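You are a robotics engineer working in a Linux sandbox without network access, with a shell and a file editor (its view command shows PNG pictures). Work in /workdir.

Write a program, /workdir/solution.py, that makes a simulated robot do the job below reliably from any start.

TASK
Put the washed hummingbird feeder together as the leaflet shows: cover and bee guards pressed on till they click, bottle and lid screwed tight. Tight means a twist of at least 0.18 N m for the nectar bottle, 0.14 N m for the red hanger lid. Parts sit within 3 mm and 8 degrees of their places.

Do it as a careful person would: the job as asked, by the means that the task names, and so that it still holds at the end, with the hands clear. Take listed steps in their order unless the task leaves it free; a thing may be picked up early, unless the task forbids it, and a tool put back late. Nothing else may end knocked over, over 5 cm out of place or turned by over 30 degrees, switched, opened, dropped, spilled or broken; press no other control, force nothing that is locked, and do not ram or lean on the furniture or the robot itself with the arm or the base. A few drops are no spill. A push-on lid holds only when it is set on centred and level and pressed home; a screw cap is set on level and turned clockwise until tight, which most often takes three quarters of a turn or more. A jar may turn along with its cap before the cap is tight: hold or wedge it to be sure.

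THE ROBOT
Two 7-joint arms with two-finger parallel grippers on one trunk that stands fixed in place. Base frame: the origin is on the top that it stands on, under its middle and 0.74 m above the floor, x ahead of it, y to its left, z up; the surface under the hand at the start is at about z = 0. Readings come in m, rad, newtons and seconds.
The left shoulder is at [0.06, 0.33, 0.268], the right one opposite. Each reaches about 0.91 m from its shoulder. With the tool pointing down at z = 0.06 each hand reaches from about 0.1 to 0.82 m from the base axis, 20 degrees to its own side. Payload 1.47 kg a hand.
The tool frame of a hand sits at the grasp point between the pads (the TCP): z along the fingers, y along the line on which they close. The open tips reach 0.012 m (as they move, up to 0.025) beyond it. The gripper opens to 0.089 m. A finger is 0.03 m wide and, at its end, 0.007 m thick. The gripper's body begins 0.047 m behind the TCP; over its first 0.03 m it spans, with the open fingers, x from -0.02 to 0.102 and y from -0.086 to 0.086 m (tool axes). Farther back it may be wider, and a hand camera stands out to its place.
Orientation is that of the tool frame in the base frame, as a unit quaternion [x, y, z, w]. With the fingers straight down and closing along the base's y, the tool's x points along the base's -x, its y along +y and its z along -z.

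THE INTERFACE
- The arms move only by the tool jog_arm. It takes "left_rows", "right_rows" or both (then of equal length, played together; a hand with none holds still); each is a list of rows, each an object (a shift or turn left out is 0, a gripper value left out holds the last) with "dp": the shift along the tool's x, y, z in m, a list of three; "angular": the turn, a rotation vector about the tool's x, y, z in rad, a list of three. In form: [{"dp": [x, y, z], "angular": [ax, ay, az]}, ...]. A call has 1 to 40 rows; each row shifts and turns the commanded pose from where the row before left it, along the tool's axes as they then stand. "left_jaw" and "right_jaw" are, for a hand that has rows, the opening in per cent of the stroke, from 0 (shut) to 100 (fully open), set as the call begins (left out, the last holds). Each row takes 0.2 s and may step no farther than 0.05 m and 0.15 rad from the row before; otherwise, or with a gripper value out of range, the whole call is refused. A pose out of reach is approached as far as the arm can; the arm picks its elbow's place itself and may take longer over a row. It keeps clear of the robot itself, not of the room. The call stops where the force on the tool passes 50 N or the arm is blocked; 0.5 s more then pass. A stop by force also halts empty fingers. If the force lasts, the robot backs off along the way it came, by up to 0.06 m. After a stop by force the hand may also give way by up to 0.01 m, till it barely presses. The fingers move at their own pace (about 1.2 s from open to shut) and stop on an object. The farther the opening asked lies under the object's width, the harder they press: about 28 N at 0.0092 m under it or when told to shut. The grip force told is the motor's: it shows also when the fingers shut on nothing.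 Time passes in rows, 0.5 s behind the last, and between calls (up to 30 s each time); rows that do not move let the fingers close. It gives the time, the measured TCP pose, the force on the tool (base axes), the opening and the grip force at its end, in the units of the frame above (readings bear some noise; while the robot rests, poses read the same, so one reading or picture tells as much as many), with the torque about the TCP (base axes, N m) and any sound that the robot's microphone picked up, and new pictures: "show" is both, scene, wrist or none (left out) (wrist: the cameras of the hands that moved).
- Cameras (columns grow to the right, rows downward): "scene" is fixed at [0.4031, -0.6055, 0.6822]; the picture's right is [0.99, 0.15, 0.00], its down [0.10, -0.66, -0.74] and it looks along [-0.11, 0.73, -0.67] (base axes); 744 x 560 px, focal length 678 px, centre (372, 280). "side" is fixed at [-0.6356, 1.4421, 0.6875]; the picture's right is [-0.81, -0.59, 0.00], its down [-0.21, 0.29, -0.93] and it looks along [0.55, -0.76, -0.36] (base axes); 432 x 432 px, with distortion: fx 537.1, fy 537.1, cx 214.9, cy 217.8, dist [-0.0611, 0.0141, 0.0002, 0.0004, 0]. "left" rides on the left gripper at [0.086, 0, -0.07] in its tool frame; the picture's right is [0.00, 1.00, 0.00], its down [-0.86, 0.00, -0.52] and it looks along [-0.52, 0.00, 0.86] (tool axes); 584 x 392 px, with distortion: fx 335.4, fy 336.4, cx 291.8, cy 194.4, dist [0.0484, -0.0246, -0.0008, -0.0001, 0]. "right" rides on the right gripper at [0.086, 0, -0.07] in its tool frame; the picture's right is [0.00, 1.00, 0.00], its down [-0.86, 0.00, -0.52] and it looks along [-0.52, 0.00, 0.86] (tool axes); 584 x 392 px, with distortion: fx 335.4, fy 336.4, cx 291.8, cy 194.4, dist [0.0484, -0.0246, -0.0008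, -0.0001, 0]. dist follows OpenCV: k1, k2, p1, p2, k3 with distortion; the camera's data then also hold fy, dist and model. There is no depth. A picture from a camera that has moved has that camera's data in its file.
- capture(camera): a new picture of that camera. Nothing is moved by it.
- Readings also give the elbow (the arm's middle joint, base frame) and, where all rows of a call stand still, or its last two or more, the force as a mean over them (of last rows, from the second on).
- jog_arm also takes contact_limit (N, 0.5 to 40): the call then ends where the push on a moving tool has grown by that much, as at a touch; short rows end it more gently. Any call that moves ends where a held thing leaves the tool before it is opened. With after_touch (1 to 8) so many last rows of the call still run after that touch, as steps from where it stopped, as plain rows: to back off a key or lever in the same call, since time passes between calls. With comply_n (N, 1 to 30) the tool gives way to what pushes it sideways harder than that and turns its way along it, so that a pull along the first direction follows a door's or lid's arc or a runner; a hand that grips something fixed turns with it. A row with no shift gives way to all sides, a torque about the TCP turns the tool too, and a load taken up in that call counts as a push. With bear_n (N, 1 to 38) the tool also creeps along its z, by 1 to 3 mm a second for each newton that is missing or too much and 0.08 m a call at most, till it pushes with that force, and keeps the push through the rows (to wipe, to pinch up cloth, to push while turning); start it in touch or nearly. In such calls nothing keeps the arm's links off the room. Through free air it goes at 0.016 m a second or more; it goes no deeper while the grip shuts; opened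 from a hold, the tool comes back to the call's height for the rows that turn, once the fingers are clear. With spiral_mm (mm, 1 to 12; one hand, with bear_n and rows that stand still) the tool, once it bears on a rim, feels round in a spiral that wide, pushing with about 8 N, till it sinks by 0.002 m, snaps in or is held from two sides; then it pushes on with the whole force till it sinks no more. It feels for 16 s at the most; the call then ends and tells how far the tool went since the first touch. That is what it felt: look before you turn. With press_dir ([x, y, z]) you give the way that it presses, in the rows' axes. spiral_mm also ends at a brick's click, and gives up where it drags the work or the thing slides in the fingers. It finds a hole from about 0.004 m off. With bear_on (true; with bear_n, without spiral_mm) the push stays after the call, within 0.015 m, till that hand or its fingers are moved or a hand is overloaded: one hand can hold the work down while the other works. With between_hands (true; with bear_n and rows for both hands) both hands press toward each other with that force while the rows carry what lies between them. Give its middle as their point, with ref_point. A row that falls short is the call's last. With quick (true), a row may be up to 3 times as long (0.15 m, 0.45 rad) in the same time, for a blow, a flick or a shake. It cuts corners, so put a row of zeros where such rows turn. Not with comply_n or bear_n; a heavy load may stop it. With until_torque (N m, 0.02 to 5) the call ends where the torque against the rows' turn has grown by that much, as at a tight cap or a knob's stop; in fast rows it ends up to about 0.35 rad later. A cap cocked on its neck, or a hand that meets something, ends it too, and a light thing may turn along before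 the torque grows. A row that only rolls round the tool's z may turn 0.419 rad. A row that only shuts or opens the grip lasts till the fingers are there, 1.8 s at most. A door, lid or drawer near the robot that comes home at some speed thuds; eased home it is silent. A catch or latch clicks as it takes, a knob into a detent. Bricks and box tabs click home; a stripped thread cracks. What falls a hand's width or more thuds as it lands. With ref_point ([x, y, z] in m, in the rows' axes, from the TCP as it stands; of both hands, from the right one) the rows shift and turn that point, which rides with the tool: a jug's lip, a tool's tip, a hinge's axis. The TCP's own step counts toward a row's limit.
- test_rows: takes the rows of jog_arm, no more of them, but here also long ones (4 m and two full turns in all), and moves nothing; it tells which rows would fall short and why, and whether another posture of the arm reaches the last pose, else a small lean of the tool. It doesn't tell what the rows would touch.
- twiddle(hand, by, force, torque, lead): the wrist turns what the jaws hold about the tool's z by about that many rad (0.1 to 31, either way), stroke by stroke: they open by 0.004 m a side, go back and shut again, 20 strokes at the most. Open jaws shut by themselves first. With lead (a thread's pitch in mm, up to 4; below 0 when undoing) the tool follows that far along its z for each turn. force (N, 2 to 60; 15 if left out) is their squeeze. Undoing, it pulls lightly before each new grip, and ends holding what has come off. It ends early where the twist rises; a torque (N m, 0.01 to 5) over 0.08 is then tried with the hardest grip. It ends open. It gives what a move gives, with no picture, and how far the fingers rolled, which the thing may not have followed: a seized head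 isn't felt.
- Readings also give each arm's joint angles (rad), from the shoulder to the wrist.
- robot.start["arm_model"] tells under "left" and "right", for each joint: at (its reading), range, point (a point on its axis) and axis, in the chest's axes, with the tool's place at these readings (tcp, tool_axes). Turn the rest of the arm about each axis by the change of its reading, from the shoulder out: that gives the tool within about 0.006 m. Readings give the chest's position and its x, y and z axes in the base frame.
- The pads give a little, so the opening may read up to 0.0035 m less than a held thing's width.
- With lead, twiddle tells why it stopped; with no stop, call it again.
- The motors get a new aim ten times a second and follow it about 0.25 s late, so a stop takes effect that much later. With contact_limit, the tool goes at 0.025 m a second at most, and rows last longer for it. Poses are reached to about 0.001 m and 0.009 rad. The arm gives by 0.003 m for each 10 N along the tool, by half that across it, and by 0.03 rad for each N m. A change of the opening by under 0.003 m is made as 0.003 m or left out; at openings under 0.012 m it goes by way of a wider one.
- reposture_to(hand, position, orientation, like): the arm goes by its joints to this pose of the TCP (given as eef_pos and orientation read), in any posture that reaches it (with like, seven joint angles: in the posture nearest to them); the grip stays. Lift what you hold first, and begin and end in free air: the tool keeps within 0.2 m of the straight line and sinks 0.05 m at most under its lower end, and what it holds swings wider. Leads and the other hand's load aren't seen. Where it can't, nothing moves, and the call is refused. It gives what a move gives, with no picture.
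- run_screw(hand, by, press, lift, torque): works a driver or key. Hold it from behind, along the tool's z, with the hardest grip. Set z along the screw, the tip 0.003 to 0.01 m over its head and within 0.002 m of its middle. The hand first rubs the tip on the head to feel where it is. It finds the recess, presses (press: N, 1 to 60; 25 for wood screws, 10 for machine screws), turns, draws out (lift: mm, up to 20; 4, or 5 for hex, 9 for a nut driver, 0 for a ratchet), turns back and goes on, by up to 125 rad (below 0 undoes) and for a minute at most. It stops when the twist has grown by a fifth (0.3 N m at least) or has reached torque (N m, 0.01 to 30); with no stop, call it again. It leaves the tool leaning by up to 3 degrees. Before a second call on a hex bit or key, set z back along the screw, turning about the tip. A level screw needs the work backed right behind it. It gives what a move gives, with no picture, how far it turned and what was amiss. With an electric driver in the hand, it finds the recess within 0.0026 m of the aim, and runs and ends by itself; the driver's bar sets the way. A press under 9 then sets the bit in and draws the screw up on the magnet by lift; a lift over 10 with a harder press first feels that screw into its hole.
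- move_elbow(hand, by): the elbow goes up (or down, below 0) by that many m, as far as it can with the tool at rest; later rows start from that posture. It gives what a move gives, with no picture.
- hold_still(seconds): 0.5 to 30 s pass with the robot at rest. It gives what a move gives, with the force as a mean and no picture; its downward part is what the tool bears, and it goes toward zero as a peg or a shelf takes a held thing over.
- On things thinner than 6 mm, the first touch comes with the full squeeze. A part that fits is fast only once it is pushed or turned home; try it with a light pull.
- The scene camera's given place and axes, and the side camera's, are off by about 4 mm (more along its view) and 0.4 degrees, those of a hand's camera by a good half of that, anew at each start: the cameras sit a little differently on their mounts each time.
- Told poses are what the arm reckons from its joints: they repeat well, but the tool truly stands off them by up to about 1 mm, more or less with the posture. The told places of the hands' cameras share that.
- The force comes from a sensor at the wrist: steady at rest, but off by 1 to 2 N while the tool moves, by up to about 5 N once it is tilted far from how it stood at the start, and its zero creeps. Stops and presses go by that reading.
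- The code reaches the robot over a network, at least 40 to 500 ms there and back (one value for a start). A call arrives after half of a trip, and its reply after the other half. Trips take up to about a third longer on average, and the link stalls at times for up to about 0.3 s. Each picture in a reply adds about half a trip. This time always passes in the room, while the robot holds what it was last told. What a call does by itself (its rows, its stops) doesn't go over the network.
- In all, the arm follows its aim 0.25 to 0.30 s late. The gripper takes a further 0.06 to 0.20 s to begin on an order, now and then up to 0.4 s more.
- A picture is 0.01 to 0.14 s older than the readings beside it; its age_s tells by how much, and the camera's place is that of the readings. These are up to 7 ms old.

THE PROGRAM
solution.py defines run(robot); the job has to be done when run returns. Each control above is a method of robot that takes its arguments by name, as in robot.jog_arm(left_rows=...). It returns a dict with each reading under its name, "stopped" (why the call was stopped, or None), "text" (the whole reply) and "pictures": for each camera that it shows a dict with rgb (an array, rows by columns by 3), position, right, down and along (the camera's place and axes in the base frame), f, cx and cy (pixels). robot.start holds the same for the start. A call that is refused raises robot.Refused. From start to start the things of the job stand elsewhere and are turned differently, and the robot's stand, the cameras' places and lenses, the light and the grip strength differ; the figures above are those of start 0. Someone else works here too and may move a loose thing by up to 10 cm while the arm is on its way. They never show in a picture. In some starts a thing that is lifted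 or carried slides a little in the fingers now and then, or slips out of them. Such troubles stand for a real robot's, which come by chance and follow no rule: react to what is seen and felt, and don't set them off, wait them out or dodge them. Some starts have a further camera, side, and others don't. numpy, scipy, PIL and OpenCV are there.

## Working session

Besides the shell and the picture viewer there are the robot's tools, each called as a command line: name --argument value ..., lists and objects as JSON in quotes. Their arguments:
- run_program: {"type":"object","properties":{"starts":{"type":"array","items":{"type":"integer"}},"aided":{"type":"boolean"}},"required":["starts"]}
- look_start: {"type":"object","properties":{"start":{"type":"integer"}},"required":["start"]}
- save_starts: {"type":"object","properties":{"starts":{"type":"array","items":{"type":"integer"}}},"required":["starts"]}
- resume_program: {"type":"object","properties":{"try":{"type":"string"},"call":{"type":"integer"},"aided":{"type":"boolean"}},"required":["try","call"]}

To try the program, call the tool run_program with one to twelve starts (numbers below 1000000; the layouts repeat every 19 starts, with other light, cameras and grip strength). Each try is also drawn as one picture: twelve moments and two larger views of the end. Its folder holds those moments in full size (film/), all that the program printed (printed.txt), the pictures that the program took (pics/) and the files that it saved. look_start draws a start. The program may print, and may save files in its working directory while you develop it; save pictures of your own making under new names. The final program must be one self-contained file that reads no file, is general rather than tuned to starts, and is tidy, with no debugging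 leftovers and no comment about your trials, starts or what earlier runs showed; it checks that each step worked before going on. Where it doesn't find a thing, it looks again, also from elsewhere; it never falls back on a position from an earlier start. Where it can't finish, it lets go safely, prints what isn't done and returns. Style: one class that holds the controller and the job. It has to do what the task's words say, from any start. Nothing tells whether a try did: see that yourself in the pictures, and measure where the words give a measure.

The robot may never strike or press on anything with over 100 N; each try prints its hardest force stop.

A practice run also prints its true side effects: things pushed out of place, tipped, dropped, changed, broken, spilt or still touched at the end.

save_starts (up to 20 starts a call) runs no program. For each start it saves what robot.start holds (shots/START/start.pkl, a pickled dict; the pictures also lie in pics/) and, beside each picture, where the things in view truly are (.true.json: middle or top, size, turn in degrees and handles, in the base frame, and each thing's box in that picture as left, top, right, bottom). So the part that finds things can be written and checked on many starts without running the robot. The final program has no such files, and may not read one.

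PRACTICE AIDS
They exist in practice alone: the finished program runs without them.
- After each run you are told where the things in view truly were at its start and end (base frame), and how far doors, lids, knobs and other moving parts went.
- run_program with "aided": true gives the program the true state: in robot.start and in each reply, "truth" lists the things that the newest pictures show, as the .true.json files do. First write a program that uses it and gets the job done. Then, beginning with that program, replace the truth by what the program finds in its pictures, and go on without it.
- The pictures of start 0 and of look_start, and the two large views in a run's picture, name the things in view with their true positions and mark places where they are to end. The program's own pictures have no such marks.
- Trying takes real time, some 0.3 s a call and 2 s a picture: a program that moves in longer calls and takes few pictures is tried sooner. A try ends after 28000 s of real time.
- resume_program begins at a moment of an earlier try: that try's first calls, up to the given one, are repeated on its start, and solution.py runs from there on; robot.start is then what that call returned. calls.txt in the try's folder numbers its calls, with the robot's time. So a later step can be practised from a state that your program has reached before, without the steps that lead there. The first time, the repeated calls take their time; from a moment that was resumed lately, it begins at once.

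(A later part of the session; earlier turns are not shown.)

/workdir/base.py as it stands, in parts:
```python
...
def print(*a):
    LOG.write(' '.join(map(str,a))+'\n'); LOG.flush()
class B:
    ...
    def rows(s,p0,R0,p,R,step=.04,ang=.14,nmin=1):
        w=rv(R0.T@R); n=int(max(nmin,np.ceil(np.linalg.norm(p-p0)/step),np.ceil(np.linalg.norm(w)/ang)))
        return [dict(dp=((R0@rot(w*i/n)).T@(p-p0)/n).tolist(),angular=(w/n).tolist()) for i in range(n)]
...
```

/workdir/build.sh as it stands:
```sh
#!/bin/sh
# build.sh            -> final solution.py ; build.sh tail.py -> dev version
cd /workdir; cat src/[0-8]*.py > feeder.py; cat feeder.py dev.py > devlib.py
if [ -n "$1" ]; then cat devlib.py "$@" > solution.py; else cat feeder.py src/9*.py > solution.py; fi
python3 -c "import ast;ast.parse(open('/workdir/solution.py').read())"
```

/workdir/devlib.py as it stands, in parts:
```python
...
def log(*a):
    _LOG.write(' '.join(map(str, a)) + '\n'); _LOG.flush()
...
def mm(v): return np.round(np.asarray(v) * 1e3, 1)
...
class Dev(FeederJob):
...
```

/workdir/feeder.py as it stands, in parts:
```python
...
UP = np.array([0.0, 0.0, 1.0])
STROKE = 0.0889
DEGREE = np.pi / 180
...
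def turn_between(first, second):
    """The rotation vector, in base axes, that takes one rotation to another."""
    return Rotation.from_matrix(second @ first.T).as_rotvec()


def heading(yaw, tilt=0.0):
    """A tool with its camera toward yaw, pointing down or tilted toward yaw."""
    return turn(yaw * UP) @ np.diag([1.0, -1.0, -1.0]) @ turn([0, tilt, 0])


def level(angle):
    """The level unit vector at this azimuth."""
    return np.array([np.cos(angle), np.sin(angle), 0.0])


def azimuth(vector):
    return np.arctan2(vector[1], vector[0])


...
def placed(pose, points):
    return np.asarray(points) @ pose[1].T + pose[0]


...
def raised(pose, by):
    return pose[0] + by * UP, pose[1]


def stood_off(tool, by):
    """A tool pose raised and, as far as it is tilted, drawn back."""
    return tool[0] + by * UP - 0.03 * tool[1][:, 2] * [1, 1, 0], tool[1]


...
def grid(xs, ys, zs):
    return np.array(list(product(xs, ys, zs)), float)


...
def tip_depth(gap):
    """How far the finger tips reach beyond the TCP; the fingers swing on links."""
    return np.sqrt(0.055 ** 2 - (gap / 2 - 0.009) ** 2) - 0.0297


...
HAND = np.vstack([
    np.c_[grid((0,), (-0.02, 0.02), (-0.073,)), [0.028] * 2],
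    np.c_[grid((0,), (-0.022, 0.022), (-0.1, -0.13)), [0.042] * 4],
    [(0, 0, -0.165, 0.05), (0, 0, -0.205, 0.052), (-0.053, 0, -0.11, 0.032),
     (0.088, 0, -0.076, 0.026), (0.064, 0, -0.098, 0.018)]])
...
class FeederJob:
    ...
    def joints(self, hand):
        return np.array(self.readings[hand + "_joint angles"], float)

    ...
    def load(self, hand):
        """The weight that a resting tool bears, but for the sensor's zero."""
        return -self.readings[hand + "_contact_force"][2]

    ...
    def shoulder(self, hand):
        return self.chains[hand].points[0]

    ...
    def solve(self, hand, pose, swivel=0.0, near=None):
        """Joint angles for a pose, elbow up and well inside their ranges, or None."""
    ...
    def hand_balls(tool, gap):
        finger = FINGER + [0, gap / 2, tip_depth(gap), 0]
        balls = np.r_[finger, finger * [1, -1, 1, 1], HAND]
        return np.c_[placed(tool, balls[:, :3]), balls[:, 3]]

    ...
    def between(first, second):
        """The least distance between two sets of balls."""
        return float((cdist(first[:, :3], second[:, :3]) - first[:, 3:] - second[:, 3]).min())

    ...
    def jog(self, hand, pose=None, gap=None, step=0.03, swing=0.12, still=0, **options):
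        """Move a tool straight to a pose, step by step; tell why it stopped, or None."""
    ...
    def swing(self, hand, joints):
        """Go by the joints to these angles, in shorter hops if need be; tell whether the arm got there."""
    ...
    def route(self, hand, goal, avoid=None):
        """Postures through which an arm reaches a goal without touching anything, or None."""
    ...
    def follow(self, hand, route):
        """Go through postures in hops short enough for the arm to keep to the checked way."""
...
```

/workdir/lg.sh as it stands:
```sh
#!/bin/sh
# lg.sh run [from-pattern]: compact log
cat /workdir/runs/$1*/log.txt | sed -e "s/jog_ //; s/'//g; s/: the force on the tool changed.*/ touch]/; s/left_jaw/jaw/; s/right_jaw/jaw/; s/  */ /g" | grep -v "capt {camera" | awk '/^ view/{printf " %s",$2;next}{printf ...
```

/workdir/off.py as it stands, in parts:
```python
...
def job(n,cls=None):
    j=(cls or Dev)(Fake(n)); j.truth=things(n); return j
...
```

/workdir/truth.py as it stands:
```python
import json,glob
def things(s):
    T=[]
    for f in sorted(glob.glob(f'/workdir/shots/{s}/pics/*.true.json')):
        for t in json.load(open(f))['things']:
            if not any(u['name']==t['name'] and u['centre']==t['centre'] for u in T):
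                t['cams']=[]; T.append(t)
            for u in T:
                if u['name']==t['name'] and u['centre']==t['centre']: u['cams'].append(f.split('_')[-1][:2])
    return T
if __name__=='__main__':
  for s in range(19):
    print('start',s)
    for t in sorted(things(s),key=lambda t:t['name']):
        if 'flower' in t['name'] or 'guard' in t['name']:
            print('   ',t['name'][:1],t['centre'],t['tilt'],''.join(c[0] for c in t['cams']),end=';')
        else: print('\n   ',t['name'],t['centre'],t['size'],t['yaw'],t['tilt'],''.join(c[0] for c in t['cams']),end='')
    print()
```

```bash
cd /workdir; cat > xp.py <<'EOF'
def run(robot):
    j = Dev(robot)
    j.follow('right', j.route('right', np.array([-1.52,-0.51,-0.04,2.31,-0.02,1.34,0.01])))
    for q in ([0.8,-0.3,0.03,2.3,0.98,0.9,-0.27],[1.1,0.2,0.1,2.15,1.87,0.62,-2.44]):
        j.swing('left', np.array(q))
    hand = 'left'; col = j.shoulder('right')
    log('col', col)
    def test(poses):
        p, R = j.tool(hand); rows = []
        for q, Q in poses:
            rows.append(dict(dp=(R.T @ (q - p)).tolist(), angular=(R.T @ turn_between(R, Q)).tolist())); p, R = q, Q
        return robot.test_rows(left_rows=rows)
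    out = []
    spot = np.array([0.084, -0.245, 0])
    first = True
    for tilt in (33, 45, 55, 62):
        for yaw in range(-165, -59, 15):
            line = f'tilt {tilt} yaw {yaw}:'
            for extra in (0, 0.008, 0.016, 0.024):
                s = spot + extra * level(azimuth(spot - col))
                rot = heading(yaw * DEGREE, tilt * DEGREE)
                tool = (s + 0.0012 * UP - rot @ [-0.015, 0, tip_depth(0.015)], rot)
                r = test([stood_off(tool, 0.06), raised(tool, 0.04), raised(tool, 0.02), tool])
                if first or len(out) < 6: log(r['text']); log({k: v for k, v in r.items() if k not in ('text', 'pictures', 'truth')}); first = False
                m = min(j.between(j.hand_balls(raised(tool, h), 0.03)[-len(HAND):], j.stand) for h in (0, .02, .04))
                out.append((tilt, yaw, extra, tool, r['text']))
                line += f"  {m*1e3:5.1f}{'X' if 'short' in r['text'] and 'would' in r['text'] else '.'}"
            log(line)
    pickle.dump(out, open('probe.pkl', 'wb'))
EOF
./build.sh xp.py
```

```text
(no output)
```

run_program --starts '[18]' --aided true

```text
start 18: the program ran to its end; ended at 41 s after 133 calls; force stops 0; side effects: none; picture: runs/034_start18/film.png
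truly, at the start (base frame, m): nectar basin middle [0.287, 0.285, 0.015], turned -115.0 degrees; green perch ring middle [0.509, 0.361, 0.006], turned -124.0 degrees; white feeder flower middle [0.337, -0.013, 0.006], turned 19.0 degrees; white feeder flower middle [0.252, 0.042, 0.006], turned 19.0 degrees; white feeder flower middle [0.541, 0.088, 0.006], turned 141.0 degrees; white feeder flower middle [0.512, -0.073, 0.006], turned -86.0 degrees; black seal ring middle [0.336, -0.137, 0.003], turned 178.0 degrees; red basin cover middle [0.235, -0.162, 0.016], turned -1.0 degrees; yellow bee guard middle [0.455, 0.206, 0.007], turned 49.0 degrees; yellow bee guard middle [0.367, -0.322, 0.007], turned -80.0 degrees; yellow bee guard middle [0.465, -0.082, 0.007], turned 9.0 degrees; yellow bee guard middle [0.084, -0.245, 0.007], turned -125.0 degrees; nectar bottle middle [0.45, -0.206, 0.028], turned 10.0 degrees; red hanger lid middle [0.468, -0.346, 0.018], turned -109.0 degrees; leaflet middle [0.719, 0.0, 0.133], turned -90.0 degrees
truly, at the end (base frame, m): nectar basin middle [0.287, 0.285, 0.015], turned -115.0 degrees; green perch ring middle [0.509, 0.361, 0.006], turned -124.0 degrees; white feeder flower middle [0.337, -0.013, 0.006], turned 19.0 degrees; white feeder flower middle [0.252, 0.042, 0.006], turned 19.0 degrees; white feeder flower middle [0.541, 0.088, 0.006], turned 141.0 degrees; white feeder flower middle [0.512, -0.073, 0.006], turned -86.0 degrees; black seal ring middle [0.336, -0.137, 0.003], turned 178.0 degrees; red basin cover middle [0.235, -0.162, 0.016], turned -1.0 degrees; yellow bee guard middle [0.455, 0.206, 0.007], turned 49.0 degrees; yellow bee guard middle [0.367, -0.322, 0.007], turned -80.0 degrees; yellow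 bee guard middle [0.465, -0.082, 0.007], turned 9.0 degrees; yellow bee guard middle [0.084, -0.245, 0.007], turned -125.0 degrees; nectar bottle middle [0.45, -0.206, 0.028], turned 10.0 degrees; red hanger lid middle [0.468, -0.346, 0.018], turned -109.0 degrees
```

```bash
cd /workdir; cut -c1-420 runs/034_start18/log.txt | grep -v "view v" | head -70
```

```text
1 t2 repo  r [ 435.9 -419.6  287.9] yaw-270 z[1.  2.4] F[-0.2, 0.0, 0.4] T[0.0, -0.02, 0.0] gap88.8/0.0 q[ 0.47 -0.4  -0.62  2.19 -0.2   1.28 -1.64] 
2 t4 repo  r [ 280.7 -610.   300.8] yaw1 z[2.3 0.6] F[0.1, 0.3, -0.1] T[-0.04, 0.01, 0.0] gap88.8/0.0 q[-0.51 -0.46 -0.34  2.25 -0.12  1.31 -0.8 ] 
3 t6 repo  r [  60.6 -659.8  299.9] yaw-89 z[ 0.  -0.2] F[-0.2, 0.2, 0.3] T[-0.03, -0.03, 0.0] gap88.8/0.0 q[-1.48 -0.52 -0.07  2.31 -0.04  1.34  0.03] 
4 t10 repo  l [285.7 -97.1 327.1] yaw-38 z[-12.5 -41.2] F[0.0, 0.0, -0.1] T[0.02, 0.0, -0.02] gap88.8/0.0 q[ 0.75 -0.3   0.07  2.3   0.99  0.91 -0.27] 
5 t13 repo  l [ 204.8 -256.8  206.4] yaw-111 z[-15.5 -49.2] F[0.0, 0.1, 0.1] T[0.05, 0.0, -0.02] gap88.8/0.1 q[ 1.08  0.2   0.13  2.15  1.87  0.62 -2.44] 
col [ 0.0602 -0.33    0.2679]
left hand would fall short: row 1, 2, 3, 4 (row 1: the arm would meet the robot's body; short by 0.027 m and 0.192 rad; no clear posture reaches the last pose from here)
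{'stopped': None, 'left hand would fall short': "row 1, 2, 3, 4 (row 1: the arm would meet the robot's body; short by 0.027 m and 0.192 rad; no clear posture reaches the last pose from here)"}
left hand would fall short: row 1, 2, 3, 4 (row 1: the arm would meet the robot's body; short by 0.019 m and 0.122 rad; no clear posture reaches the last pose from here)
{'stopped': None, 'left hand would fall short': "row 1, 2, 3, 4 (row 1: the arm would meet the robot's body; short by 0.019 m and 0.122 rad; no clear posture reaches the last pose from here)"}
left hand would fall short: row 1, 2, 3, 4 (row 1: the arm would meet the robot's body; short by 0.01 m and 0.07 rad; no clear posture reaches the last pose from here)
{'stopped': None, 'left hand would fall short': "row 1, 2, 3, 4 (row 1: the arm would meet the robot's body; short by 0.01 m and 0.07 rad; no clear posture reaches the last pose from here)"}
left hand would fall short: row 1, 2, 3, 4 (row 1: the arm would meet the robot's body; short by 0.005 m and 0.035 rad; no clear posture reaches the last pose from here)
{'stopped': None, 'left hand would fall short': "row 1, 2, 3, 4 (row 1: the arm would meet the robot's body; short by 0.005 m and 0.035 rad; no clear posture reaches the last pose from here)"}
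tilt 33 yaw -165:   -6.8X    0.7X    8.3X   16.0X
left hand would fall short: row 1, 2, 3, 4 (row 1: the arm would meet the other arm; short by 0.016 m and 0.087 rad; no clear posture reaches the last pose from here)
{'stopped': None, 'left hand would fall short': 'row 1, 2, 3, 4 (row 1: the arm would meet the other arm; short by 0.016 m and 0.087 rad; no clear posture reaches the last pose from here)'}
left hand would fall short: row 1, 2, 3, 4 (row 1: the arm would meet the robot's body; short by 0.008 m and 0.035 rad; no clear posture reaches the last pose from here)
{'stopped': None, 'left hand would fall short': "row 1, 2, 3, 4 (row 1: the arm would meet the robot's body; short by 0.008 m and 0.035 rad; no clear posture reaches the last pose from here)"}
tilt 33 yaw -150:  -14.4X   -6.9X    0.8X    8.5X
tilt 33 yaw -135:  -20.9X  -13.2X   -5.4X    2.4.
tilt 33 yaw -120:  -25.3X  -17.4X   -9.5X   -1.6X
tilt 33 yaw -105:  -26.7X  -18.8X  -10.9X   -2.9.
tilt 33 yaw -90:  -25.0X  -17.2X   -9.3X   -1.4X
tilt 33 yaw -75:  -20.4X  -12.7X   -5.0X    2.8.
tilt 33 yaw -60:  -13.8X   -6.3X    1.4X    9.1X
tilt 45 yaw -165:    3.3X   11.3X   19.3X   27.3X
tilt 45 yaw -150:    3.1X   11.1X   19.1X   27.1X
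tilt 45 yaw -135:    2.9X   10.9X   18.9.   26.9.
tilt 45 yaw -120:    2.8X   10.8.   18.8.   26.7.
tilt 45 yaw -105:    2.7.   10.7.   18.7.   26.7.
tilt 45 yaw -90:    2.8.   10.8.   18.8.   26.8.
tilt 45 yaw -75:    2.9X   10.9X   18.9X   15.3X
tilt 45 yaw -60:    3.1X   11.1X   19.1X   12.3X
tilt 55 yaw -165:   18.3X   26.1X   34.0X   41.9X
tilt 55 yaw -150:   22.4X   30.3X   38.2X   46.1.
tilt 55 yaw -135:   25.5X   33.4X   41.4.   49.3.
tilt 55 yaw -120:   27.3.   35.3.   43.3.   51.3.
tilt 55 yaw -105:   27.9.   35.9.   36.3.   34.7.
tilt 55 yaw -90:    9.2.    5.2.    1.8.   -1.1.
tilt 55 yaw -75:    2.3X   -3.0X   -8.3X  -13.5X
tilt 55 yaw -60:    7.3X   -0.2X   -7.7X  -15.1X
tilt 62 yaw -165:   30.6X   38.1X   45.7X   53.4X
tilt 62 yaw -150:   36.8X   44.5X   52.3X   60.0.
tilt 62 yaw -135:   41.4X   49.2.   57.0.   64.9.
tilt 62 yaw -120:   44.1.   52.0.   59.9.   60.7.
tilt 62 yaw -105:   27.5.   25.9.   24.7.   24.2.
tilt 62 yaw -90:  -13.7.  -17.2.  -19.9.  -21.7.
tilt 62 yaw -75:  -23.7X  -29.1X  -35.4X  -41.1X
tilt 62 yaw -60:  -14.3X  -20.8X  -26.9X  -32.7X
```

```bash
cd /workdir; cat off.py; cat > t24.py <<'EOF'
exec(open('off.py').read())
import pickle,re
j = job(18)
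out = pickle.load(open('runs/034_start18/probe.pkl','rb'))
for tilt,yaw,extra,tool,text in out:
    if extra in (0,0.016) and tilt>40 and -151<yaw<-74:
        b = j.hand_balls(tool,0.03)[-len(HAND):]
        D = cdist(b[:,:3], j.stand[:,:3]) - b[:,3:] - j.stand[:,3]
        i,k = np.unravel_index(D.argmin(), D.shape)
        print(tilt,yaw,extra, mm(tool[0]), f'{D.min()*1e3:.1f}', i, mm(j.stand[k]), text.replace('left hand would fall short:','')[:150])
EOF
python3 t24.py
```

```text
import pickle,sys
exec(open('/workdir/devlib.py').read())
from truth import things
class Fake:
    class Refused(Exception): pass
    def __init__(s,n): s.start=pickle.load(open(f'/workdir/shots/{n}/start.pkl','rb'))
def job(n,cls=None):
    j=(cls or Dev)(Fake(n)); j.truth=things(n); return j
STARTS=list(range(19))+[19,23,27,42,1003]

def state(path,cls=None):
    d=pickle.load(open(path,'rb')); j=job(0,cls); vars(j).update(d); j.numbers=count(1000); return j
45 -150 0 [  90.3 -241.4   29.7] 3.1 9 [  60.2 -330.   151.1   58.4]  row 1, 2, 3, 4 (row 1: the arm would meet the robot's body; short by 0.004 m and 0.017 rad; no clear posture reaches the last pose from here)
45 -150 0.016 [  94.6 -226.    29.7] 19.1 9 [  60.2 -330.   151.1   58.4]  row 2, 3, 4 (row 2: the arm would meet the robot's body; short by 0.017 m and 0.0 rad; no clear posture reaches the last pose from here; it does with
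45 -135 0 [  89.1 -239.9   29.7] 2.9 9 [  60.2 -330.   151.1   58.4]  row 2, 3, 4 (row 2: the arm would meet the robot's body; short by 0.021 m and 0.0 rad; no clear posture reaches the last pose from here; it does with
45 -135 0.016 [  93.4 -224.5   29.7] 18.9 9 [  60.2 -330.   151.1   58.4] every row is in reach
45 -120 0 [  87.6 -238.7   29.7] 2.8 9 [  60.2 -330.   151.1   58.4]  row 3, 4 (row 3: the arm would meet the robot's body; short by 0.02 m and 0.0 rad; another posture of the arm reaches the last pose)
45 -120 0.016 [  91.9 -223.3   29.7] 18.8 9 [  60.2 -330.   151.1   58.4] every row is in reach
45 -105 0 [  85.9 -238.    29.7] 2.7 9 [  60.2 -330.   151.1   58.4] every row is in reach
45 -105 0.016 [  90.2 -222.6   29.7] 18.7 9 [  60.2 -330.   151.1   58.4] every row is in reach
45 -90 0 [  84.  -237.7   29.7] 2.8 9 [  60.2 -330.   151.1   58.4] every row is in reach
45 -90 0.016 [  88.3 -222.3   29.7] 18.8 9 [  60.2 -330.   151.1   58.4] every row is in reach
45 -75 0 [  82.1 -238.    29.7] 2.9 9 [  60.2 -330.   151.1   58.4]  row 1, 2, 3, 4 (row 1: the arm would meet the robot's body; short by 0.022 m and 0.087 rad; no clear posture reaches the last pose from here; it does
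45 -75 0.016 [  86.4 -222.6   29.7] 18.9 9 [  60.2 -330.   151.1   58.4]  row 1, 2, 3, 4 (row 1: the arm would meet the robot's body; short by 0.024 m and 0.105 rad; no clear posture reaches the last pose from here; it does
55 -150 0 [  94.5 -238.9   28. ] 22.4 9 [  60.2 -330.   151.1   58.4]  row 2, 3, 4 (row 2: the arm would meet the robot's body; short by 0.028 m and 0.0 rad; no clear posture reaches the last pose from here)
55 -150 0.016 [  98.8 -223.5   28. ] 38.2 9 [  60.2 -330.   151.1   58.4]  row 2, 3, 4 (row 2: the arm would meet the robot's body; short by 0.009 m and 0.0 rad; no clear posture reaches the last pose from here; it does with
55 -135 0 [  92.6 -236.4   28. ] 25.5 9 [  60.2 -330.   151.1   58.4]  row 2, 3, 4 (row 2: the arm would meet the robot's body; short by 0.012 m and 0.0 rad; no clear posture reaches the last pose from here; it does with
55 -135 0.016 [  96.9 -221.    28. ] 41.4 9 [  60.2 -330.   151.1   58.4] every row is in reach
55 -120 0 [  90.1 -234.5   28. ] 27.3 9 [  60.2 -330.   151.1   58.4] every row is in reach
55 -120 0.016 [  94.4 -219.1   28. ] 43.3 9 [  60.2 -330.   151.1   58.4] every row is in reach
55 -105 0 [  87.1 -233.3   28. ] 27.9 9 [  60.2 -330.   151.1   58.4] every row is in reach
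55 -105 0.016 [  91.4 -217.9   28. ] 36.3 7 [40.  0. 90. 35.] every row is in reach
55 -90 0 [  84.  -232.9   28. ] 9.2 7 [40.  0. 90. 35.] every row is in reach
55 -90 0.016 [  88.3 -217.5   28. ] 1.8 7 [40.  0. 90. 35.] every row is in reach
55 -75 0 [  80.9 -233.3   28. ] 2.3 7 [  0.   0. 120.  30.]  row 1, 2, 3, 4 (row 1: joint 5 at its end (1 is at the shoulder); short by 0.053 m and 0.209 rad; no clear posture reaches the last pose from here; i
55 -75 0.016 [  85.2 -217.9   28. ] -8.3 7 [40.  0. 90. 35.]  row 1, 2, 3, 4 (row 1: joint 5, 7 at its end (1 is at the shoulder); short by 0.054 m and 0.209 rad; no clear posture reaches the last pose from here
62 -150 0 [  97.2 -237.4   26.3] 36.8 9 [  60.2 -330.   121.8   59.6]  row 2, 3, 4 (row 2: the arm would meet the robot's body; short by 0.024 m and 0.0 rad; no clear posture reaches the last pose from here; it does with
62 -150 0.016 [ 101.5 -222.    26.3] 52.3 9 [  60.2 -330.   121.8   59.6]  row 2, 3, 4 (row 2: the arm would meet the robot's body; short by 0.004 m and 0.0 rad; no clear posture reaches the last pose from here; it does with
62 -135 0 [  94.8 -234.2   26.3] 41.4 9 [  60.2 -330.   121.8   59.6]  row 2, 3, 4 (row 2: the arm would meet the robot's body; short by 0.007 m and 0.0 rad; no clear posture reaches the last pose from here; it does with
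62 -135 0.016 [  99.1 -218.8   26.3] 57.0 9 [  60.2 -330.   121.8   59.6] every row is in reach
62 -120 0 [  91.6 -231.8   26.3] 44.1 9 [  60.2 -330.   121.8   59.6] every row is in reach
62 -120 0.016 [  95.9 -216.4   26.3] 59.9 9 [  60.2 -330.   121.8   59.6] every row is in reach
62 -105 0 [  88.  -230.2   26.3] 27.5 7 [40.  0. 90. 35.] every row is in reach
62 -105 0.016 [  92.3 -214.8   26.3] 24.7 7 [40.  0. 90. 35.] every row is in reach
62 -90 0 [  84.  -229.7   26.3] -13.7 7 [40.  0. 90. 35.] every row is in reach
62 -90 0.016 [  88.3 -214.3   26.3] -19.9 7 [40.  0. 90. 35.] every row is in reach
62 -75 0 [  80.  -230.2   26.3] -23.7 7 [ 0.  0. 70. 55.]  row 1, 2, 3, 4 (row 1: joint 5 at its end (1 is at the shoulder); short by 0.057 m and 0.192 rad; no clear posture reaches the last pose from here; i
62 -75 0.016 [  84.4 -214.8   26.3] -35.4 7 [40.  0. 90. 35.]  row 1, 2, 3, 4 (row 1: joint 5, 7 at its end (1 is at the shoulder); short by 0.057 m and 0.192 rad; no clear posture reaches the last pose from here
```

```bash
cd /workdir; cat > t24.py <<'EOF'
exec(open('off.py').read())
import pickle,re
j = job(18)
out = pickle.load(open('runs/034_start18/probe.pkl','rb'))
col=j.shoulder('right')
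rows=[]
for tilt,yaw,extra,tool,text in out:
    if 'joint' in text or yaw>-80: continue
    bad='would' in text
    feats=[]
    for box in (grid(np.linspace(-.02,.102,7),np.linspace(-.086,.086,9),(-.047,-.077)), grid((0,),(-.086,.086),(-.047,-.077)), grid((0,),(-.06,.06),(0,)), grid((0,),(-.07,.07),(-.03,)),grid((0.086,),(-.04,.04),(-.07,)),grid((0.086,),(-.02,.02),(-.07,))):
        p=placed(tool,box); feats.append(np.hypot(*(p[:,:2]-col[:2]).T).min())
    rows.append((bad,tilt,yaw,extra,*mm(feats)))
for k in range(4,len(rows[0])):
    print(k,'bad max',max(r[k] for r in rows if r[0]),'good min',min(r[k] for r in rows if not r[0]))
for r in sorted(rows,key=lambda r:r[4]): print(*r)
EOF
python3 t24.py
```

```text
4 bad max 85.8 good min 40.2
5 bad max 156.1 good min 128.4
6 bad max 120.7 good min 94.2
7 bad max 139.9 good min 116.3
8 bad max 116.0 good min 66.7
9 bad max 123.2 good min 73.8
True 33 -150 0 5.1 93.1 64.3 81.0 37.2 51.5
True 33 -165 0.016 6.8 80.0 61.9 73.3 53.7 72.6
True 33 -165 0.008 7.3 75.9 55.2 67.8 45.8 64.9
True 33 -165 0 10.4 72.4 48.8 62.8 37.9 57.2
True 33 -150 0.008 10.4 97.4 70.4 86.4 45.2 59.4
True 33 -165 0.024 10.7 84.6 68.9 79.3 61.6 80.4
True 45 -165 0 16.7 86.0 54.6 73.7 54.4 69.3
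True 45 -165 0.008 17.7 89.6 60.7 78.6 62.1 77.3
True 33 -150 0.016 17.8 102.1 76.8 92.1 53.1 67.4
True 33 -135 0 18.1 112.1 79.9 98.1 44.2 49.9
True 45 -165 0.016 21.8 93.7 67.3 83.9 69.8 85.2
True 33 -150 0.024 22.7 107.3 83.5 98.1 61.1 75.3
True 33 -135 0.008 25.5 117.3 86.0 103.9 51.6 57.8
True 33 -90 0 26.3 127.9 93.5 112.4 54.6 52.3
True 33 -120 0 26.7 129.3 94.7 113.7 55.7 52.7
True 45 -165 0.024 27.7 98.3 74.1 89.7 77.6 93.2
True 33 -105 0 29.5 143.0 107.2 126.3 67.8 58.6
True 45 -150 0 31.6 106.4 70.4 91.9 62.9 72.3
True 33 -135 0.016 33.1 122.7 92.5 110.0 59.1 65.8
True 33 -90 0.008 34.2 133.7 99.9 118.7 61.5 60.2
True 33 -120 0.008 34.5 135.1 101.1 120.0 62.5 60.5
True 45 -150 0.008 37.3 110.9 76.4 97.3 70.3 80.2
True 33 -105 0.008 37.5 149.5 113.9 133.0 74.4 66.2
True 55 -165 0 38.4 96.1 59.2 81.8 74.3 85.8
False 33 -135 0.024 40.2 128.4 99.1 116.3 66.7 73.8
True 55 -165 0.008 41.2 99.7 65.2 86.7 81.3 93.4
True 33 -90 0.016 42.1 139.7 106.5 125.1 68.6 68.1
True 33 -120 0.016 42.4 141.2 107.7 126.5 69.6 68.4
True 45 -150 0.016 43.7 115.8 82.8 103.0 77.8 88.1
True 45 -135 0 45.3 124.9 85.8 108.7 72.9 76.5
True 55 -165 0.016 45.4 103.8 71.7 91.9 88.5 101.1
True 33 -105 0.016 45.5 156.1 120.7 139.9 81.3 73.9
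True 45 -150 0.024 49.2 121.0 89.4 109.0 85.4 96.0
True 33 -90 0.024 50.1 145.9 113.3 131.8 75.9 76.0
True 33 -120 0.024 50.4 147.5 114.5 133.1 76.9 76.3
True 55 -165 0.024 50.4 108.3 78.3 97.5 95.8 108.8
True 45 -135 0.008 52.4 130.3 92.0 114.6 80.1 84.3
False 45 -90 0 53.4 140.1 99.1 122.5 82.5 81.0
False 33 -105 0.024 53.5 162.8 127.7 146.9 88.4 81.6
True 45 -120 0 53.9 141.3 100.3 123.7 83.4 81.5
True 62 -165 0 54.8 102.2 62.3 86.9 89.2 99.0
True 55 -150 0 55.2 116.2 75.2 100.1 86.0 93.1
False 45 -105 0 56.6 154.3 112.3 135.6 92.8 86.3
True 62 -165 0.008 58.0 105.9 68.2 91.7 95.8 106.3
False 45 -135 0.016 59.8 135.9 98.5 120.8 87.5 92.2
True 55 -150 0.008 61.0 120.8 81.2 105.5 93.0 100.7
False 45 -90 0.008 61.2 146.1 105.6 128.9 89.7 88.8
False 45 -120 0.008 61.6 147.4 106.8 130.1 90.6 89.3
True 62 -165 0.016 62.1 109.9 74.6 96.9 102.6 113.7
False 45 -105 0.008 64.6 161.0 119.1 142.5 100.1 94.1
False 45 -135 0.024 66.9 141.7 105.2 127.2 95.0 100.1
True 62 -165 0.024 66.9 114.4 81.2 102.5 109.6 121.2
True 55 -150 0.016 67.1 125.8 87.6 111.2 100.2 108.4
True 55 -135 0 69.0 134.5 90.6 116.7 97.1 99.8
False 45 -90 0.016 69.1 152.3 112.3 135.5 97.1 96.7
False 45 -120 0.016 69.5 153.7 113.5 136.8 98.0 97.1
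True 62 -150 0 72.0 122.3 78.4 105.2 102.1 108.1
False 45 -105 0.016 72.6 167.8 126.1 149.5 107.5 101.9
False 55 -150 0.024 72.7 131.0 94.2 117.2 107.5 116.1
True 55 -135 0.008 76.1 140.0 96.8 122.7 104.2 107.5
False 45 -90 0.024 77.0 158.7 119.1 142.2 104.5 104.5
False 55 -90 0 77.1 149.2 103.6 130.1 106.3 105.2
False 45 -120 0.024 77.4 160.2 120.4 143.5 105.4 105.0
False 55 -120 0 77.6 150.4 104.8 131.3 107.1 105.6
True 62 -150 0.008 77.7 127.0 84.4 110.6 109.0 115.6
False 55 -105 0 80.3 162.8 116.4 142.7 115.2 110.0
False 45 -105 0.024 80.6 174.7 133.2 156.6 114.9 109.8
False 55 -135 0.016 83.3 145.7 103.3 128.9 111.5 115.2
True 62 -150 0.016 83.8 131.9 90.7 116.3 116.0 123.2
False 55 -90 0.008 84.9 155.4 110.2 136.7 113.7 113.0
False 55 -120 0.008 85.4 156.7 111.3 137.8 114.5 113.4
True 62 -135 0 85.8 140.3 93.7 121.6 113.7 116.0
False 55 -105 0.008 88.3 169.6 123.3 149.7 122.7 117.9
False 62 -150 0.024 89.4 137.2 97.3 122.3 123.1 130.7
False 55 -135 0.024 90.4 151.6 110.0 135.3 118.9 123.0
False 55 -90 0.016 92.7 161.7 116.9 143.3 121.1 120.8
False 62 -135 0.008 92.9 145.9 100.0 127.7 120.8 123.6
False 55 -120 0.016 93.2 163.1 118.1 144.6 121.9 121.2
False 62 -90 0 93.9 154.8 106.6 134.9 122.8 121.7
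False 62 -120 0 94.4 156.0 107.7 136.0 123.5 122.2
False 55 -105 0.016 96.3 176.6 130.4 156.8 130.3 125.8
False 62 -105 0 97.1 168.1 119.2 147.2 130.9 126.4
False 62 -135 0.016 100.1 151.7 106.5 133.9 128.0 131.3
False 55 -90 0.024 100.6 168.2 123.8 150.1 128.6 128.6
False 55 -120 0.024 101.0 169.6 125.0 151.4 129.4 129.1
False 62 -90 0.008 101.7 161.1 113.2 141.5 130.2 129.5
False 62 -120 0.008 102.1 162.4 114.4 142.6 130.9 130.0
False 55 -105 0.024 104.3 183.6 137.5 164.0 137.9 133.7
False 62 -105 0.008 105.1 175.0 126.1 154.3 138.5 134.3
False 62 -135 0.024 107.1 157.7 113.2 140.4 135.4 139.0
False 62 -90 0.016 109.5 167.5 120.0 148.2 137.6 137.3
False 62 -120 0.016 110.0 168.8 121.2 149.4 138.4 137.8
False 62 -105 0.016 113.1 182.0 133.2 161.4 146.2 142.2
False 62 -90 0.024 117.3 174.0 126.9 155.0 145.1 145.2
False 62 -120 0.024 117.8 175.4 128.1 156.3 145.9 145.6
False 62 -105 0.024 121.1 189.1 140.4 168.7 153.9 150.1
```

```bash
cd /workdir; cat > xp.py <<'EOF'
def run(robot):
    j = Dev(robot)
    j.follow('right', j.route('right', np.array([-1.52,-0.51,-0.04,2.31,-0.02,1.34,0.01])))
    mid = np.array([1.1,0.2,0.1,2.15,1.87,0.62,-2.44])
    for q in ([0.8,-0.3,0.03,2.3,0.98,0.9,-0.27],mid):
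        j.swing('left', np.array(q))
    hand = 'left'; col = j.shoulder('right')
    def test(poses):
        p, R = j.tool(hand); rows = []
        for q, Q in poses:
            rows.append(dict(dp=(R.T @ (q - p)).tolist(), angular=(R.T @ turn_between(R, Q)).tolist())); p, R = q, Q
        return robot.test_rows(left_rows=rows)['text']
    s = np.array([0.084, -0.245, 0.004])
    for tilt, yaw in ((55,-120),(55,-112),(55,-105),(55,-97),(62,-120),(62,-112),(45,-105)):
        rot = heading(yaw * DEGREE, tilt * DEGREE)
        tool = (s + 0.0012 * UP - rot @ [-0.015, 0, tip_depth(0.015)], rot)
        poses = [stood_off(tool, 0.06), raised(tool, 0.02), tool]
        j.swing(hand, mid); j.jog(hand, gap=STROKE)
        q = j.solve(hand, poses[0]); log('=====', tilt, yaw, q)
        if q is None: continue
        j.swing(hand, q)
        way = [raised(tool, h) for h in (0.05, 0.04, 0.03, 0.02, 0.01, 0)]
        log('open ', test(way))
        j.jog(hand, gap=0.03)
        log('30mm ', test(way))
        j.jog(hand, raised(tool, 0.027), step=0.015); j.jog(hand, tool, step=0.004, contact_limit=6); log(np.round(j.joints(hand), 2))
        j.jog(hand, raised(tool, 0.02), step=0.01); j.jog(hand, poses[0], step=0.015)
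EOF
./build.sh xp.py
```

```text
(no output)
```

run_program --starts '[303]' --aided true

```text
start 303: the program ran to its end; ended at 101 s after 75 calls; force stops 0; side effects: none; picture: runs/035_start303/film.png
truly, at the start (base frame, m): nectar basin middle [0.287, 0.285, 0.015], turned -115.0 degrees; green perch ring middle [0.509, 0.361, 0.006], turned -124.0 degrees; white feeder flower middle [0.337, -0.013, 0.006], turned 19.0 degrees; white feeder flower middle [0.252, 0.042, 0.006], turned 19.0 degrees; white feeder flower middle [0.541, 0.088, 0.006], turned 141.0 degrees; white feeder flower middle [0.512, -0.073, 0.006], turned -86.0 degrees; black seal ring middle [0.336, -0.137, 0.003], turned 178.0 degrees; red basin cover middle [0.235, -0.162, 0.016], turned -1.0 degrees; yellow bee guard middle [0.455, 0.206, 0.007], turned 49.0 degrees; yellow bee guard middle [0.367, -0.322, 0.007], turned -80.0 degrees; yellow bee guard middle [0.465, -0.082, 0.007], turned 9.0 degrees; yellow bee guard middle [0.084, -0.245, 0.007], turned -125.0 degrees; nectar bottle middle [0.45, -0.206, 0.028], turned 10.0 degrees; red hanger lid middle [0.468, -0.346, 0.018], turned -109.0 degrees; leaflet middle [0.719, 0.0, 0.133], turned -90.0 degrees
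truly, at the end (base frame, m): nectar basin middle [0.287, 0.285, 0.015], turned -115.0 degrees; green perch ring middle [0.509, 0.361, 0.006], turned -124.0 degrees; white feeder flower middle [0.337, -0.013, 0.006], turned 19.0 degrees; white feeder flower middle [0.252, 0.042, 0.006], turned 19.0 degrees; white feeder flower middle [0.541, 0.088, 0.006], turned 141.0 degrees; white feeder flower middle [0.512, -0.073, 0.006], turned -86.0 degrees; black seal ring middle [0.336, -0.137, 0.003], turned 178.0 degrees; red basin cover middle [0.235, -0.162, 0.016], turned -1.0 degrees; yellow bee guard middle [0.455, 0.206, 0.007], turned 49.0 degrees; yellow bee guard middle [0.367, -0.322, 0.007], turned -80.0 degrees; yellow bee guard middle [0.465, -0.082, 0.007], turned 9.0 degrees; yellow bee guard middle [0.084, -0.245, 0.007], turned -125.0 degrees; nectar bottle middle [0.45, -0.206, 0.028], turned 10.0 degrees; red hanger lid middle [0.468, -0.346, 0.018], turned -109.0 degrees
```

```bash
cd /workdir; W=330 ./lg.sh 035_start303 | sed -e 's/ F\[[^]]*\] T\[[^]]*\]//; s/left hand out of reach, approached as far as the arm can//'
```

```text
 v001 v002 v003 v004
1 t2 repo r [ 390.3 -443. 301.4] yaw-270 z[ 2. -0.4] gap88.7/0.1 q[ 0.39 -0.58 -0.56 2.28 -0.31 1.34 -1.61] 
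2 t4 repo r [ 255.1 -604.9 310.1] yaw0 z[ 1.1 -1.6] gap88.7/0.1 q[-0.55 -0.55 -0.32 2.29 -0.17 1.35 -0.79] 
3 t6 repo r [ 60.2 -660.7 300.1] yaw-90 z[-0. 0.2] gap88.7/0.1 q[-1.47 -0.51 -0.08 2.31 -0.04 1.34 0.03] 
4 t9 repo l [285.7 -96.5 327.8] yaw-39 z[-12.4 -41.4] gap88.7/0.0 q[ 0.79 -0.3 0.04 2.3 0.99 0.9 -0.27] 
5 t13 repo l [ 204.2 -256.6 206.5] yaw-111 z[-15.4 -49.1] gap88.7/0.1 q[ 1.03 0.2 0.18 2.15 1.86 0.6 -2.44] 
6 t14 repo l [ 204.3 -256.7 206.6] yaw-111 z[-15.3 -49.1] gap88.7/0.0 q[ 1.03 0.2 0.18 2.15 1.86 0.6 -2.44] 
7 t14 {jaw: 100.0} l [ 204.3 -256.7 206.6] yaw-111 z[-15.3 -49.1] gap88.7/0.0 
===== 55 -120 [ 1.3447 0.3026 0. 2.2801 1.9209 0.6366 -2.4879]
8 t16 repo l [ 102.2 -213. 91.6] yaw-120 z[-23.4 -40.8] gap88.7/0.2 q[ 1.32 0.3 0.03 2.28 1.93 0.63 -2.5 ] 
open every row is in reach
9 t18 {jaw: 33.75} l [ 102.3 -213.3 91.8] yaw-120 z[-23.4 -40.6] gap29.9/0.0 
30mm left hand would fall short: row 1 (row 1: the arm would meet the robots body; short by 0.008 m and 0.0 rad; no clear posture reaches the last pose from here; it does with the tool turned by [0.209, 0.0, -0.157] rad about the base axes)
10 t19 l [ 93.1 -228.8 67.7] yaw-120 z[-23.5 -40.7] gap29.9/0.0 [": row 3 (row 3: the arm would meet the robots body; short by 0.011 m and 0.0 rad)"]
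11 t20 {contact_limit: 6} l [ 93.3 -228.6 67.8] yaw-120 z[-23.5 -40.7] gap29.9/0.1 [": row 1 (row 1: the arm would meet the robots body; short by 0.003 m and 0.0 rad)"]
[ 1.33 0.4 0.04 2.22 1.99 0.62 -2.56]
12 t21 l [ 93.3 -228.6 67.8] yaw-120 z[-23.4 -40.6] gap29.9/0.1 [": row 1 (row 1: the arm would meet the robots body; short by 0.009 m and 0.0 rad)"]
13 t22 l [ 102.7 -212.8 92.1] yaw-120 z[-23.2 -40.7] gap29.9/0.0 
14 t24 repo l [ 203.1 -257.3 206.1] yaw-111 z[-15.6 -49.1] gap29.9/0.1 q[ 1.09 0.2 0.12 2.15 1.87 0.62 -2.44] 
15 t27 {jaw: 100.0} l [ 204.1 -256.7 205.9] yaw-111 z[-15.6 -49.1] gap88.7/0.0 
===== 55 -112 [ 1.4055 0.2767 0. 2.3073 2.1649 0.5427 -2.5767]
16 t28 repo l [ 97.9 -211. 91.9] yaw-112 z[-17.3 -43.7] gap88.7/0.0 q[ 1.39 0.28 0.02 2.31 2.18 0.54 -2.59] 
open every row is in reach
17 t30 {jaw: 33.75} l [ 97.8 -211.2 92. ] yaw-112 z[-17.5 -43.6] gap30.4/0.1 
30mm left hand would fall short: row 1 (row 1: the arm would meet the robots body; short by 0.004 m and 0.0 rad; another posture of the arm reaches the last pose)
18 t31 l [ 90.3 -230.5 64. ] yaw-112 z[-17.4 -43.7] gap30.4/0.2 [": row 3 (row 3: the arm would meet the robots body; short by 0.007 m and 0.0 rad)"]
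19 t32 {contact_limit: 6} l [ 90.3 -230.2 64.1] yaw-112 z[-17.5 -43.6] gap30.4/0.0 [": row 2 (row 2: the arm would meet the robots body; short by 0.004 m and 0.0 rad)"]
[ 1.41 0.39 0.02 2.22 2.25 0.55 -2.66]
20 t33 l [ 90.3 -230.2 64.1] yaw-112 z[-17.5 -43.6] gap30.4/0.1 [": row 1 (row 1: the arm would meet the robots body; short by 0.006 m and 0.0 rad)"]
21 t35 l [ 97.4 -210.7 90.7] yaw-112 z[-17.8 -43.2] gap30.4/0.1 
22 t37 repo l [ 203.8 -256.9 206.4] yaw-111 z[-15.6 -49.1] gap30.4/0.1 q[ 1.09 0.2 0.11 2.15 1.87 0.62 -2.44] 
23 t39 {jaw: 100.0} l [ 203.8 -256.8 206.2] yaw-111 z[-15.6 -49.1] gap88.7/0.1 
===== 55 -105 [ 1.4543 0.2643 0. 2.3124 2.4075 0.4691 -2.6884]
24 t41 repo l [ 93.7 -209.7 91.6] yaw-105 z[-12.4 -45.3] gap88.7/0.0 q[ 1.43 0.26 0.02 2.31 2.4 0.47 -2.68] 
open every row is in reach
25 t43 {jaw: 33.75} l [ 93.9 -209.9 92.1] yaw-105 z[-12.4 -45.3] gap29.6/0.1 
30mm every row is in reach
26 t44 l [ 87.9 -231.6 62.2] yaw-105 z[-12.4 -45.3] gap29.6/0.1 [": row 3 (row 3: the arm would meet the robots body; short by 0.003 m and 0.0 rad)"]
27 t46 {contact_limit: 6} l [ 87.7 -231.3 34.3] yaw-105 z[-12.4 -45.3] gap29.6/0.1 
[ 1.46 0.47 -0. 2.21 2.51 0.55 -2.8 ]
28 t48 l [ 87.8 -230.9 54.1] yaw-105 z[-12.5 -45.2] gap29.6/0.2 
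29 t49 l [ 93.9 -207. 94.8] yaw-105 z[-12.4 -45.1] gap29.6/0.0 
30 t50 repo l [ 204.1 -256.8 207.3] yaw-111 z[-15.4 -49.2] gap29.6/0.1 q[ 1.08 0.2 0.12 2.15 1.87 0.62 -2.45] 
31 t52 {jaw: 100.0} l [ 204.3 -256.9 206.3] yaw-111 z[-15.4 -49.2] gap88.4/0.1 
===== 55 -97 [ 1.4974 0.2595 0. 2.3038 2.7237 0.4041 -2.8674]
32 t54 repo l [ 88.4 -208.5 92.3] yaw-97 z[ -6. -46.6] gap88.4/0.1 q[ 1.49 0.26 0.01 2.31 2.72 0.41 -2.86] 
open every row is in reach
33 t56 {jaw: 33.75} l [ 88.3 -208.3 92. ] yaw-97 z[ -6. -46.6] gap30.4/0.0 
30mm every row is in reach
34 t58 l [ 85.7 -232.9 59.4] yaw-97 z[ -6. -46.7] gap30.4/0.1 
35 t60 {contact_limit: 6} l [ 85.1 -232.3 31.5] yaw-97 z[ -6. -46.6] gap29.9/0.1 
[ 1.81 0.49 -0.3 2.22 2.74 0.56 -2.77]
36 t61 l [ 85.3 -232.6 52.5] yaw-97 z[ -5.9 -46.7] gap30.4/0.1 
37 t62 l [ 88.8 -208. 91.7] yaw-97 z[ -6. -46.6] gap30.4/0.1 
38 t64 repo l [ 205.1 -256.8 206.7] yaw-111 z[-15.5 -49.1] gap30.4/0.0 q[ 1.08 0.2 0.12 2.15 1.87 0.62 -2.44] 
39 t66 {jaw: 100.0} l [ 204.7 -256.7 206.6] yaw-111 z[-15.2 -49.1] gap88.7/0.1 
===== 62 -120 [ 1.2822 0.324 0. 2.3219 2.022 0.7929 -2.6354]
40 t67 repo l [ 104.4 -208.1 89.8] yaw-120 z[-25.4 -43.9] gap88.7/0.1 q[ 1.25 0.32 0.04 2.33 2.02 0.79 -2.65] 
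open every row is in reach
41 t69 {jaw: 33.75} l [ 104.3 -208.4 89.7] yaw-120 z[-25.4 -43.9] gap30.4/0.0 
30mm left hand would fall short: row 1 (row 1: the arm would meet the robots body; short by 0.005 m and 0.0 rad; no clear posture reaches the last pose from here; it does with the tool turned by [-0.07, -0.105, 0.227] rad about the base axes)
42 t70 l [ 93.1 -228. 61.6] yaw-120 z[-25.4 -43.9] gap30.4/0.1 [": row 3 (row 3: the arm would meet the robots body; short by 0.006 m and 0.0 rad)"]
43 t72 {contact_limit: 6} l [ 93.2 -228.4 58.7] yaw-120 z[-25.4 -43.9] gap30.4/0.0 [": row 2 (row 2: the arm would meet the robots body; short by 0.004 m and 0.0 rad)"]
[ 1.27 0.45 0.05 2.24 2.09 0.78 -2.71]
44 t72 l [ 93.1 -228.4 58.7] yaw-120 z[-25.4 -43.9] gap30.4/0.1 [": row 1 (row 1: the arm would meet the robots body; short by 0.009 m and 0.0 rad)"]
45 t74 l [ 104.6 -209.3 90.6] yaw-120 z[-25.3 -43.8] gap30.4/0.0 
46 t76 repo l [ 203.2 -256.2 205.8] yaw-111 z[-15.5 -49.1] gap30.4/0.1 q[ 1.09 0.2 0.12 2.15 1.87 0.62 -2.44] 
47 t78 {jaw: 100.0} l [ 204.7 -257.2 206.7] yaw-111 z[-15.5 -49.1] gap88.7/0.1 
===== 62 -112 [ 1.3461 0.2881 0. 2.3682 2.266 0.718 -2.7237]
48 t80 repo l [ 99.5 -206.1 89.9] yaw-112 z[-18.9 -46.9] gap88.7/0.0 q[ 1.33 0.29 0.02 2.37 2.27 0.71 -2.73] 
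open every row is in reach
49 t81 {jaw: 33.75} l [ 99.6 -206.4 90.3] yaw-112 z[-19. -46.8] gap29.6/0.1 
30mm every row is in reach
50 t83 l [ 90.2 -230.3 58.4] yaw-112 z[-19. -46.9] gap29.6/0.0 
51 t85 {contact_limit: 6} l [ 89.6 -229.9 32.1] yaw-112 z[-19. -46.9] gap29.6/0.1 
[ 1.35 0.5 0.02 2.25 2.37 0.77 -2.85]
52 t87 l [ 90.3 -229.8 51.8] yaw-112 z[-18.9 -46.8] gap29.6/0.0 
53 t89 l [ 100. -205.4 91.4] yaw-112 z[-18.9 -46.8] gap29.6/0.0 
54 t91 repo l [ 205.1 -256.9 207.1] yaw-111 z[-15.4 -49. ] gap29.6/0.3 q[ 1.09 0.2 0.11 2.15 1.86 0.61 -2.43] 
55 t93 {jaw: 100.0} l [ 204. -256.7 206.2] yaw-111 z[-15.5 -49.1] gap88.4/0.0 
===== 45 -105 [ 1.5364 0.2901 0. 2.2131 2.1022 0.2421 -2.3281]
56 t94 repo l [ 90.7 -217.4 93.8] yaw-105 z[-10.6 -39.1] gap88.4/0.1 q[ 1.52 0.29 0.02 2.21 2.09 0.24 -2.33] 
open every row is in reach
57 t96 {jaw: 33.75} l [ 91.1 -217.5 93.9] yaw-105 z[-10.6 -39.1] gap29.6/0.1 
30mm left hand would fall short: row 1 (row 1: the arm would meet the robots body; short by 0.007 m and 0.0 rad; another posture of the arm reaches the last pose)
58 t98 l [ 87.9 -232.8 70.5] yaw-105 z[-10.8 -39. ] gap29.6/0.1 [": row 3 (row 3: the arm would meet the robots body; short by 0.011 m and 0.0 rad)"]
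59 t99 {contact_limit: 6} l [ 87.9 -232.7 70.6] yaw-105 z[-10.6 -39.1] gap29.6/0.0 [": row 1 (row 1: the arm would meet the robots body; short by 0.004 m and 0.0 rad)"]
[ 1.54 0.38 0. 2.14 2.17 0.26 -2.4 ]
60 t100 l [ 87.9 -232.7 70.6] yaw-105 z[-10.6 -39.1] gap29.6/0.1 [": row 1 (row 1: the arm would meet the robots body; short by 0.009 m and 0.0 rad)"]
61 t101 l [ 90.9 -217.1 93.3] yaw-105 z[-10.3 -39.2] gap29.6/0.0 
```

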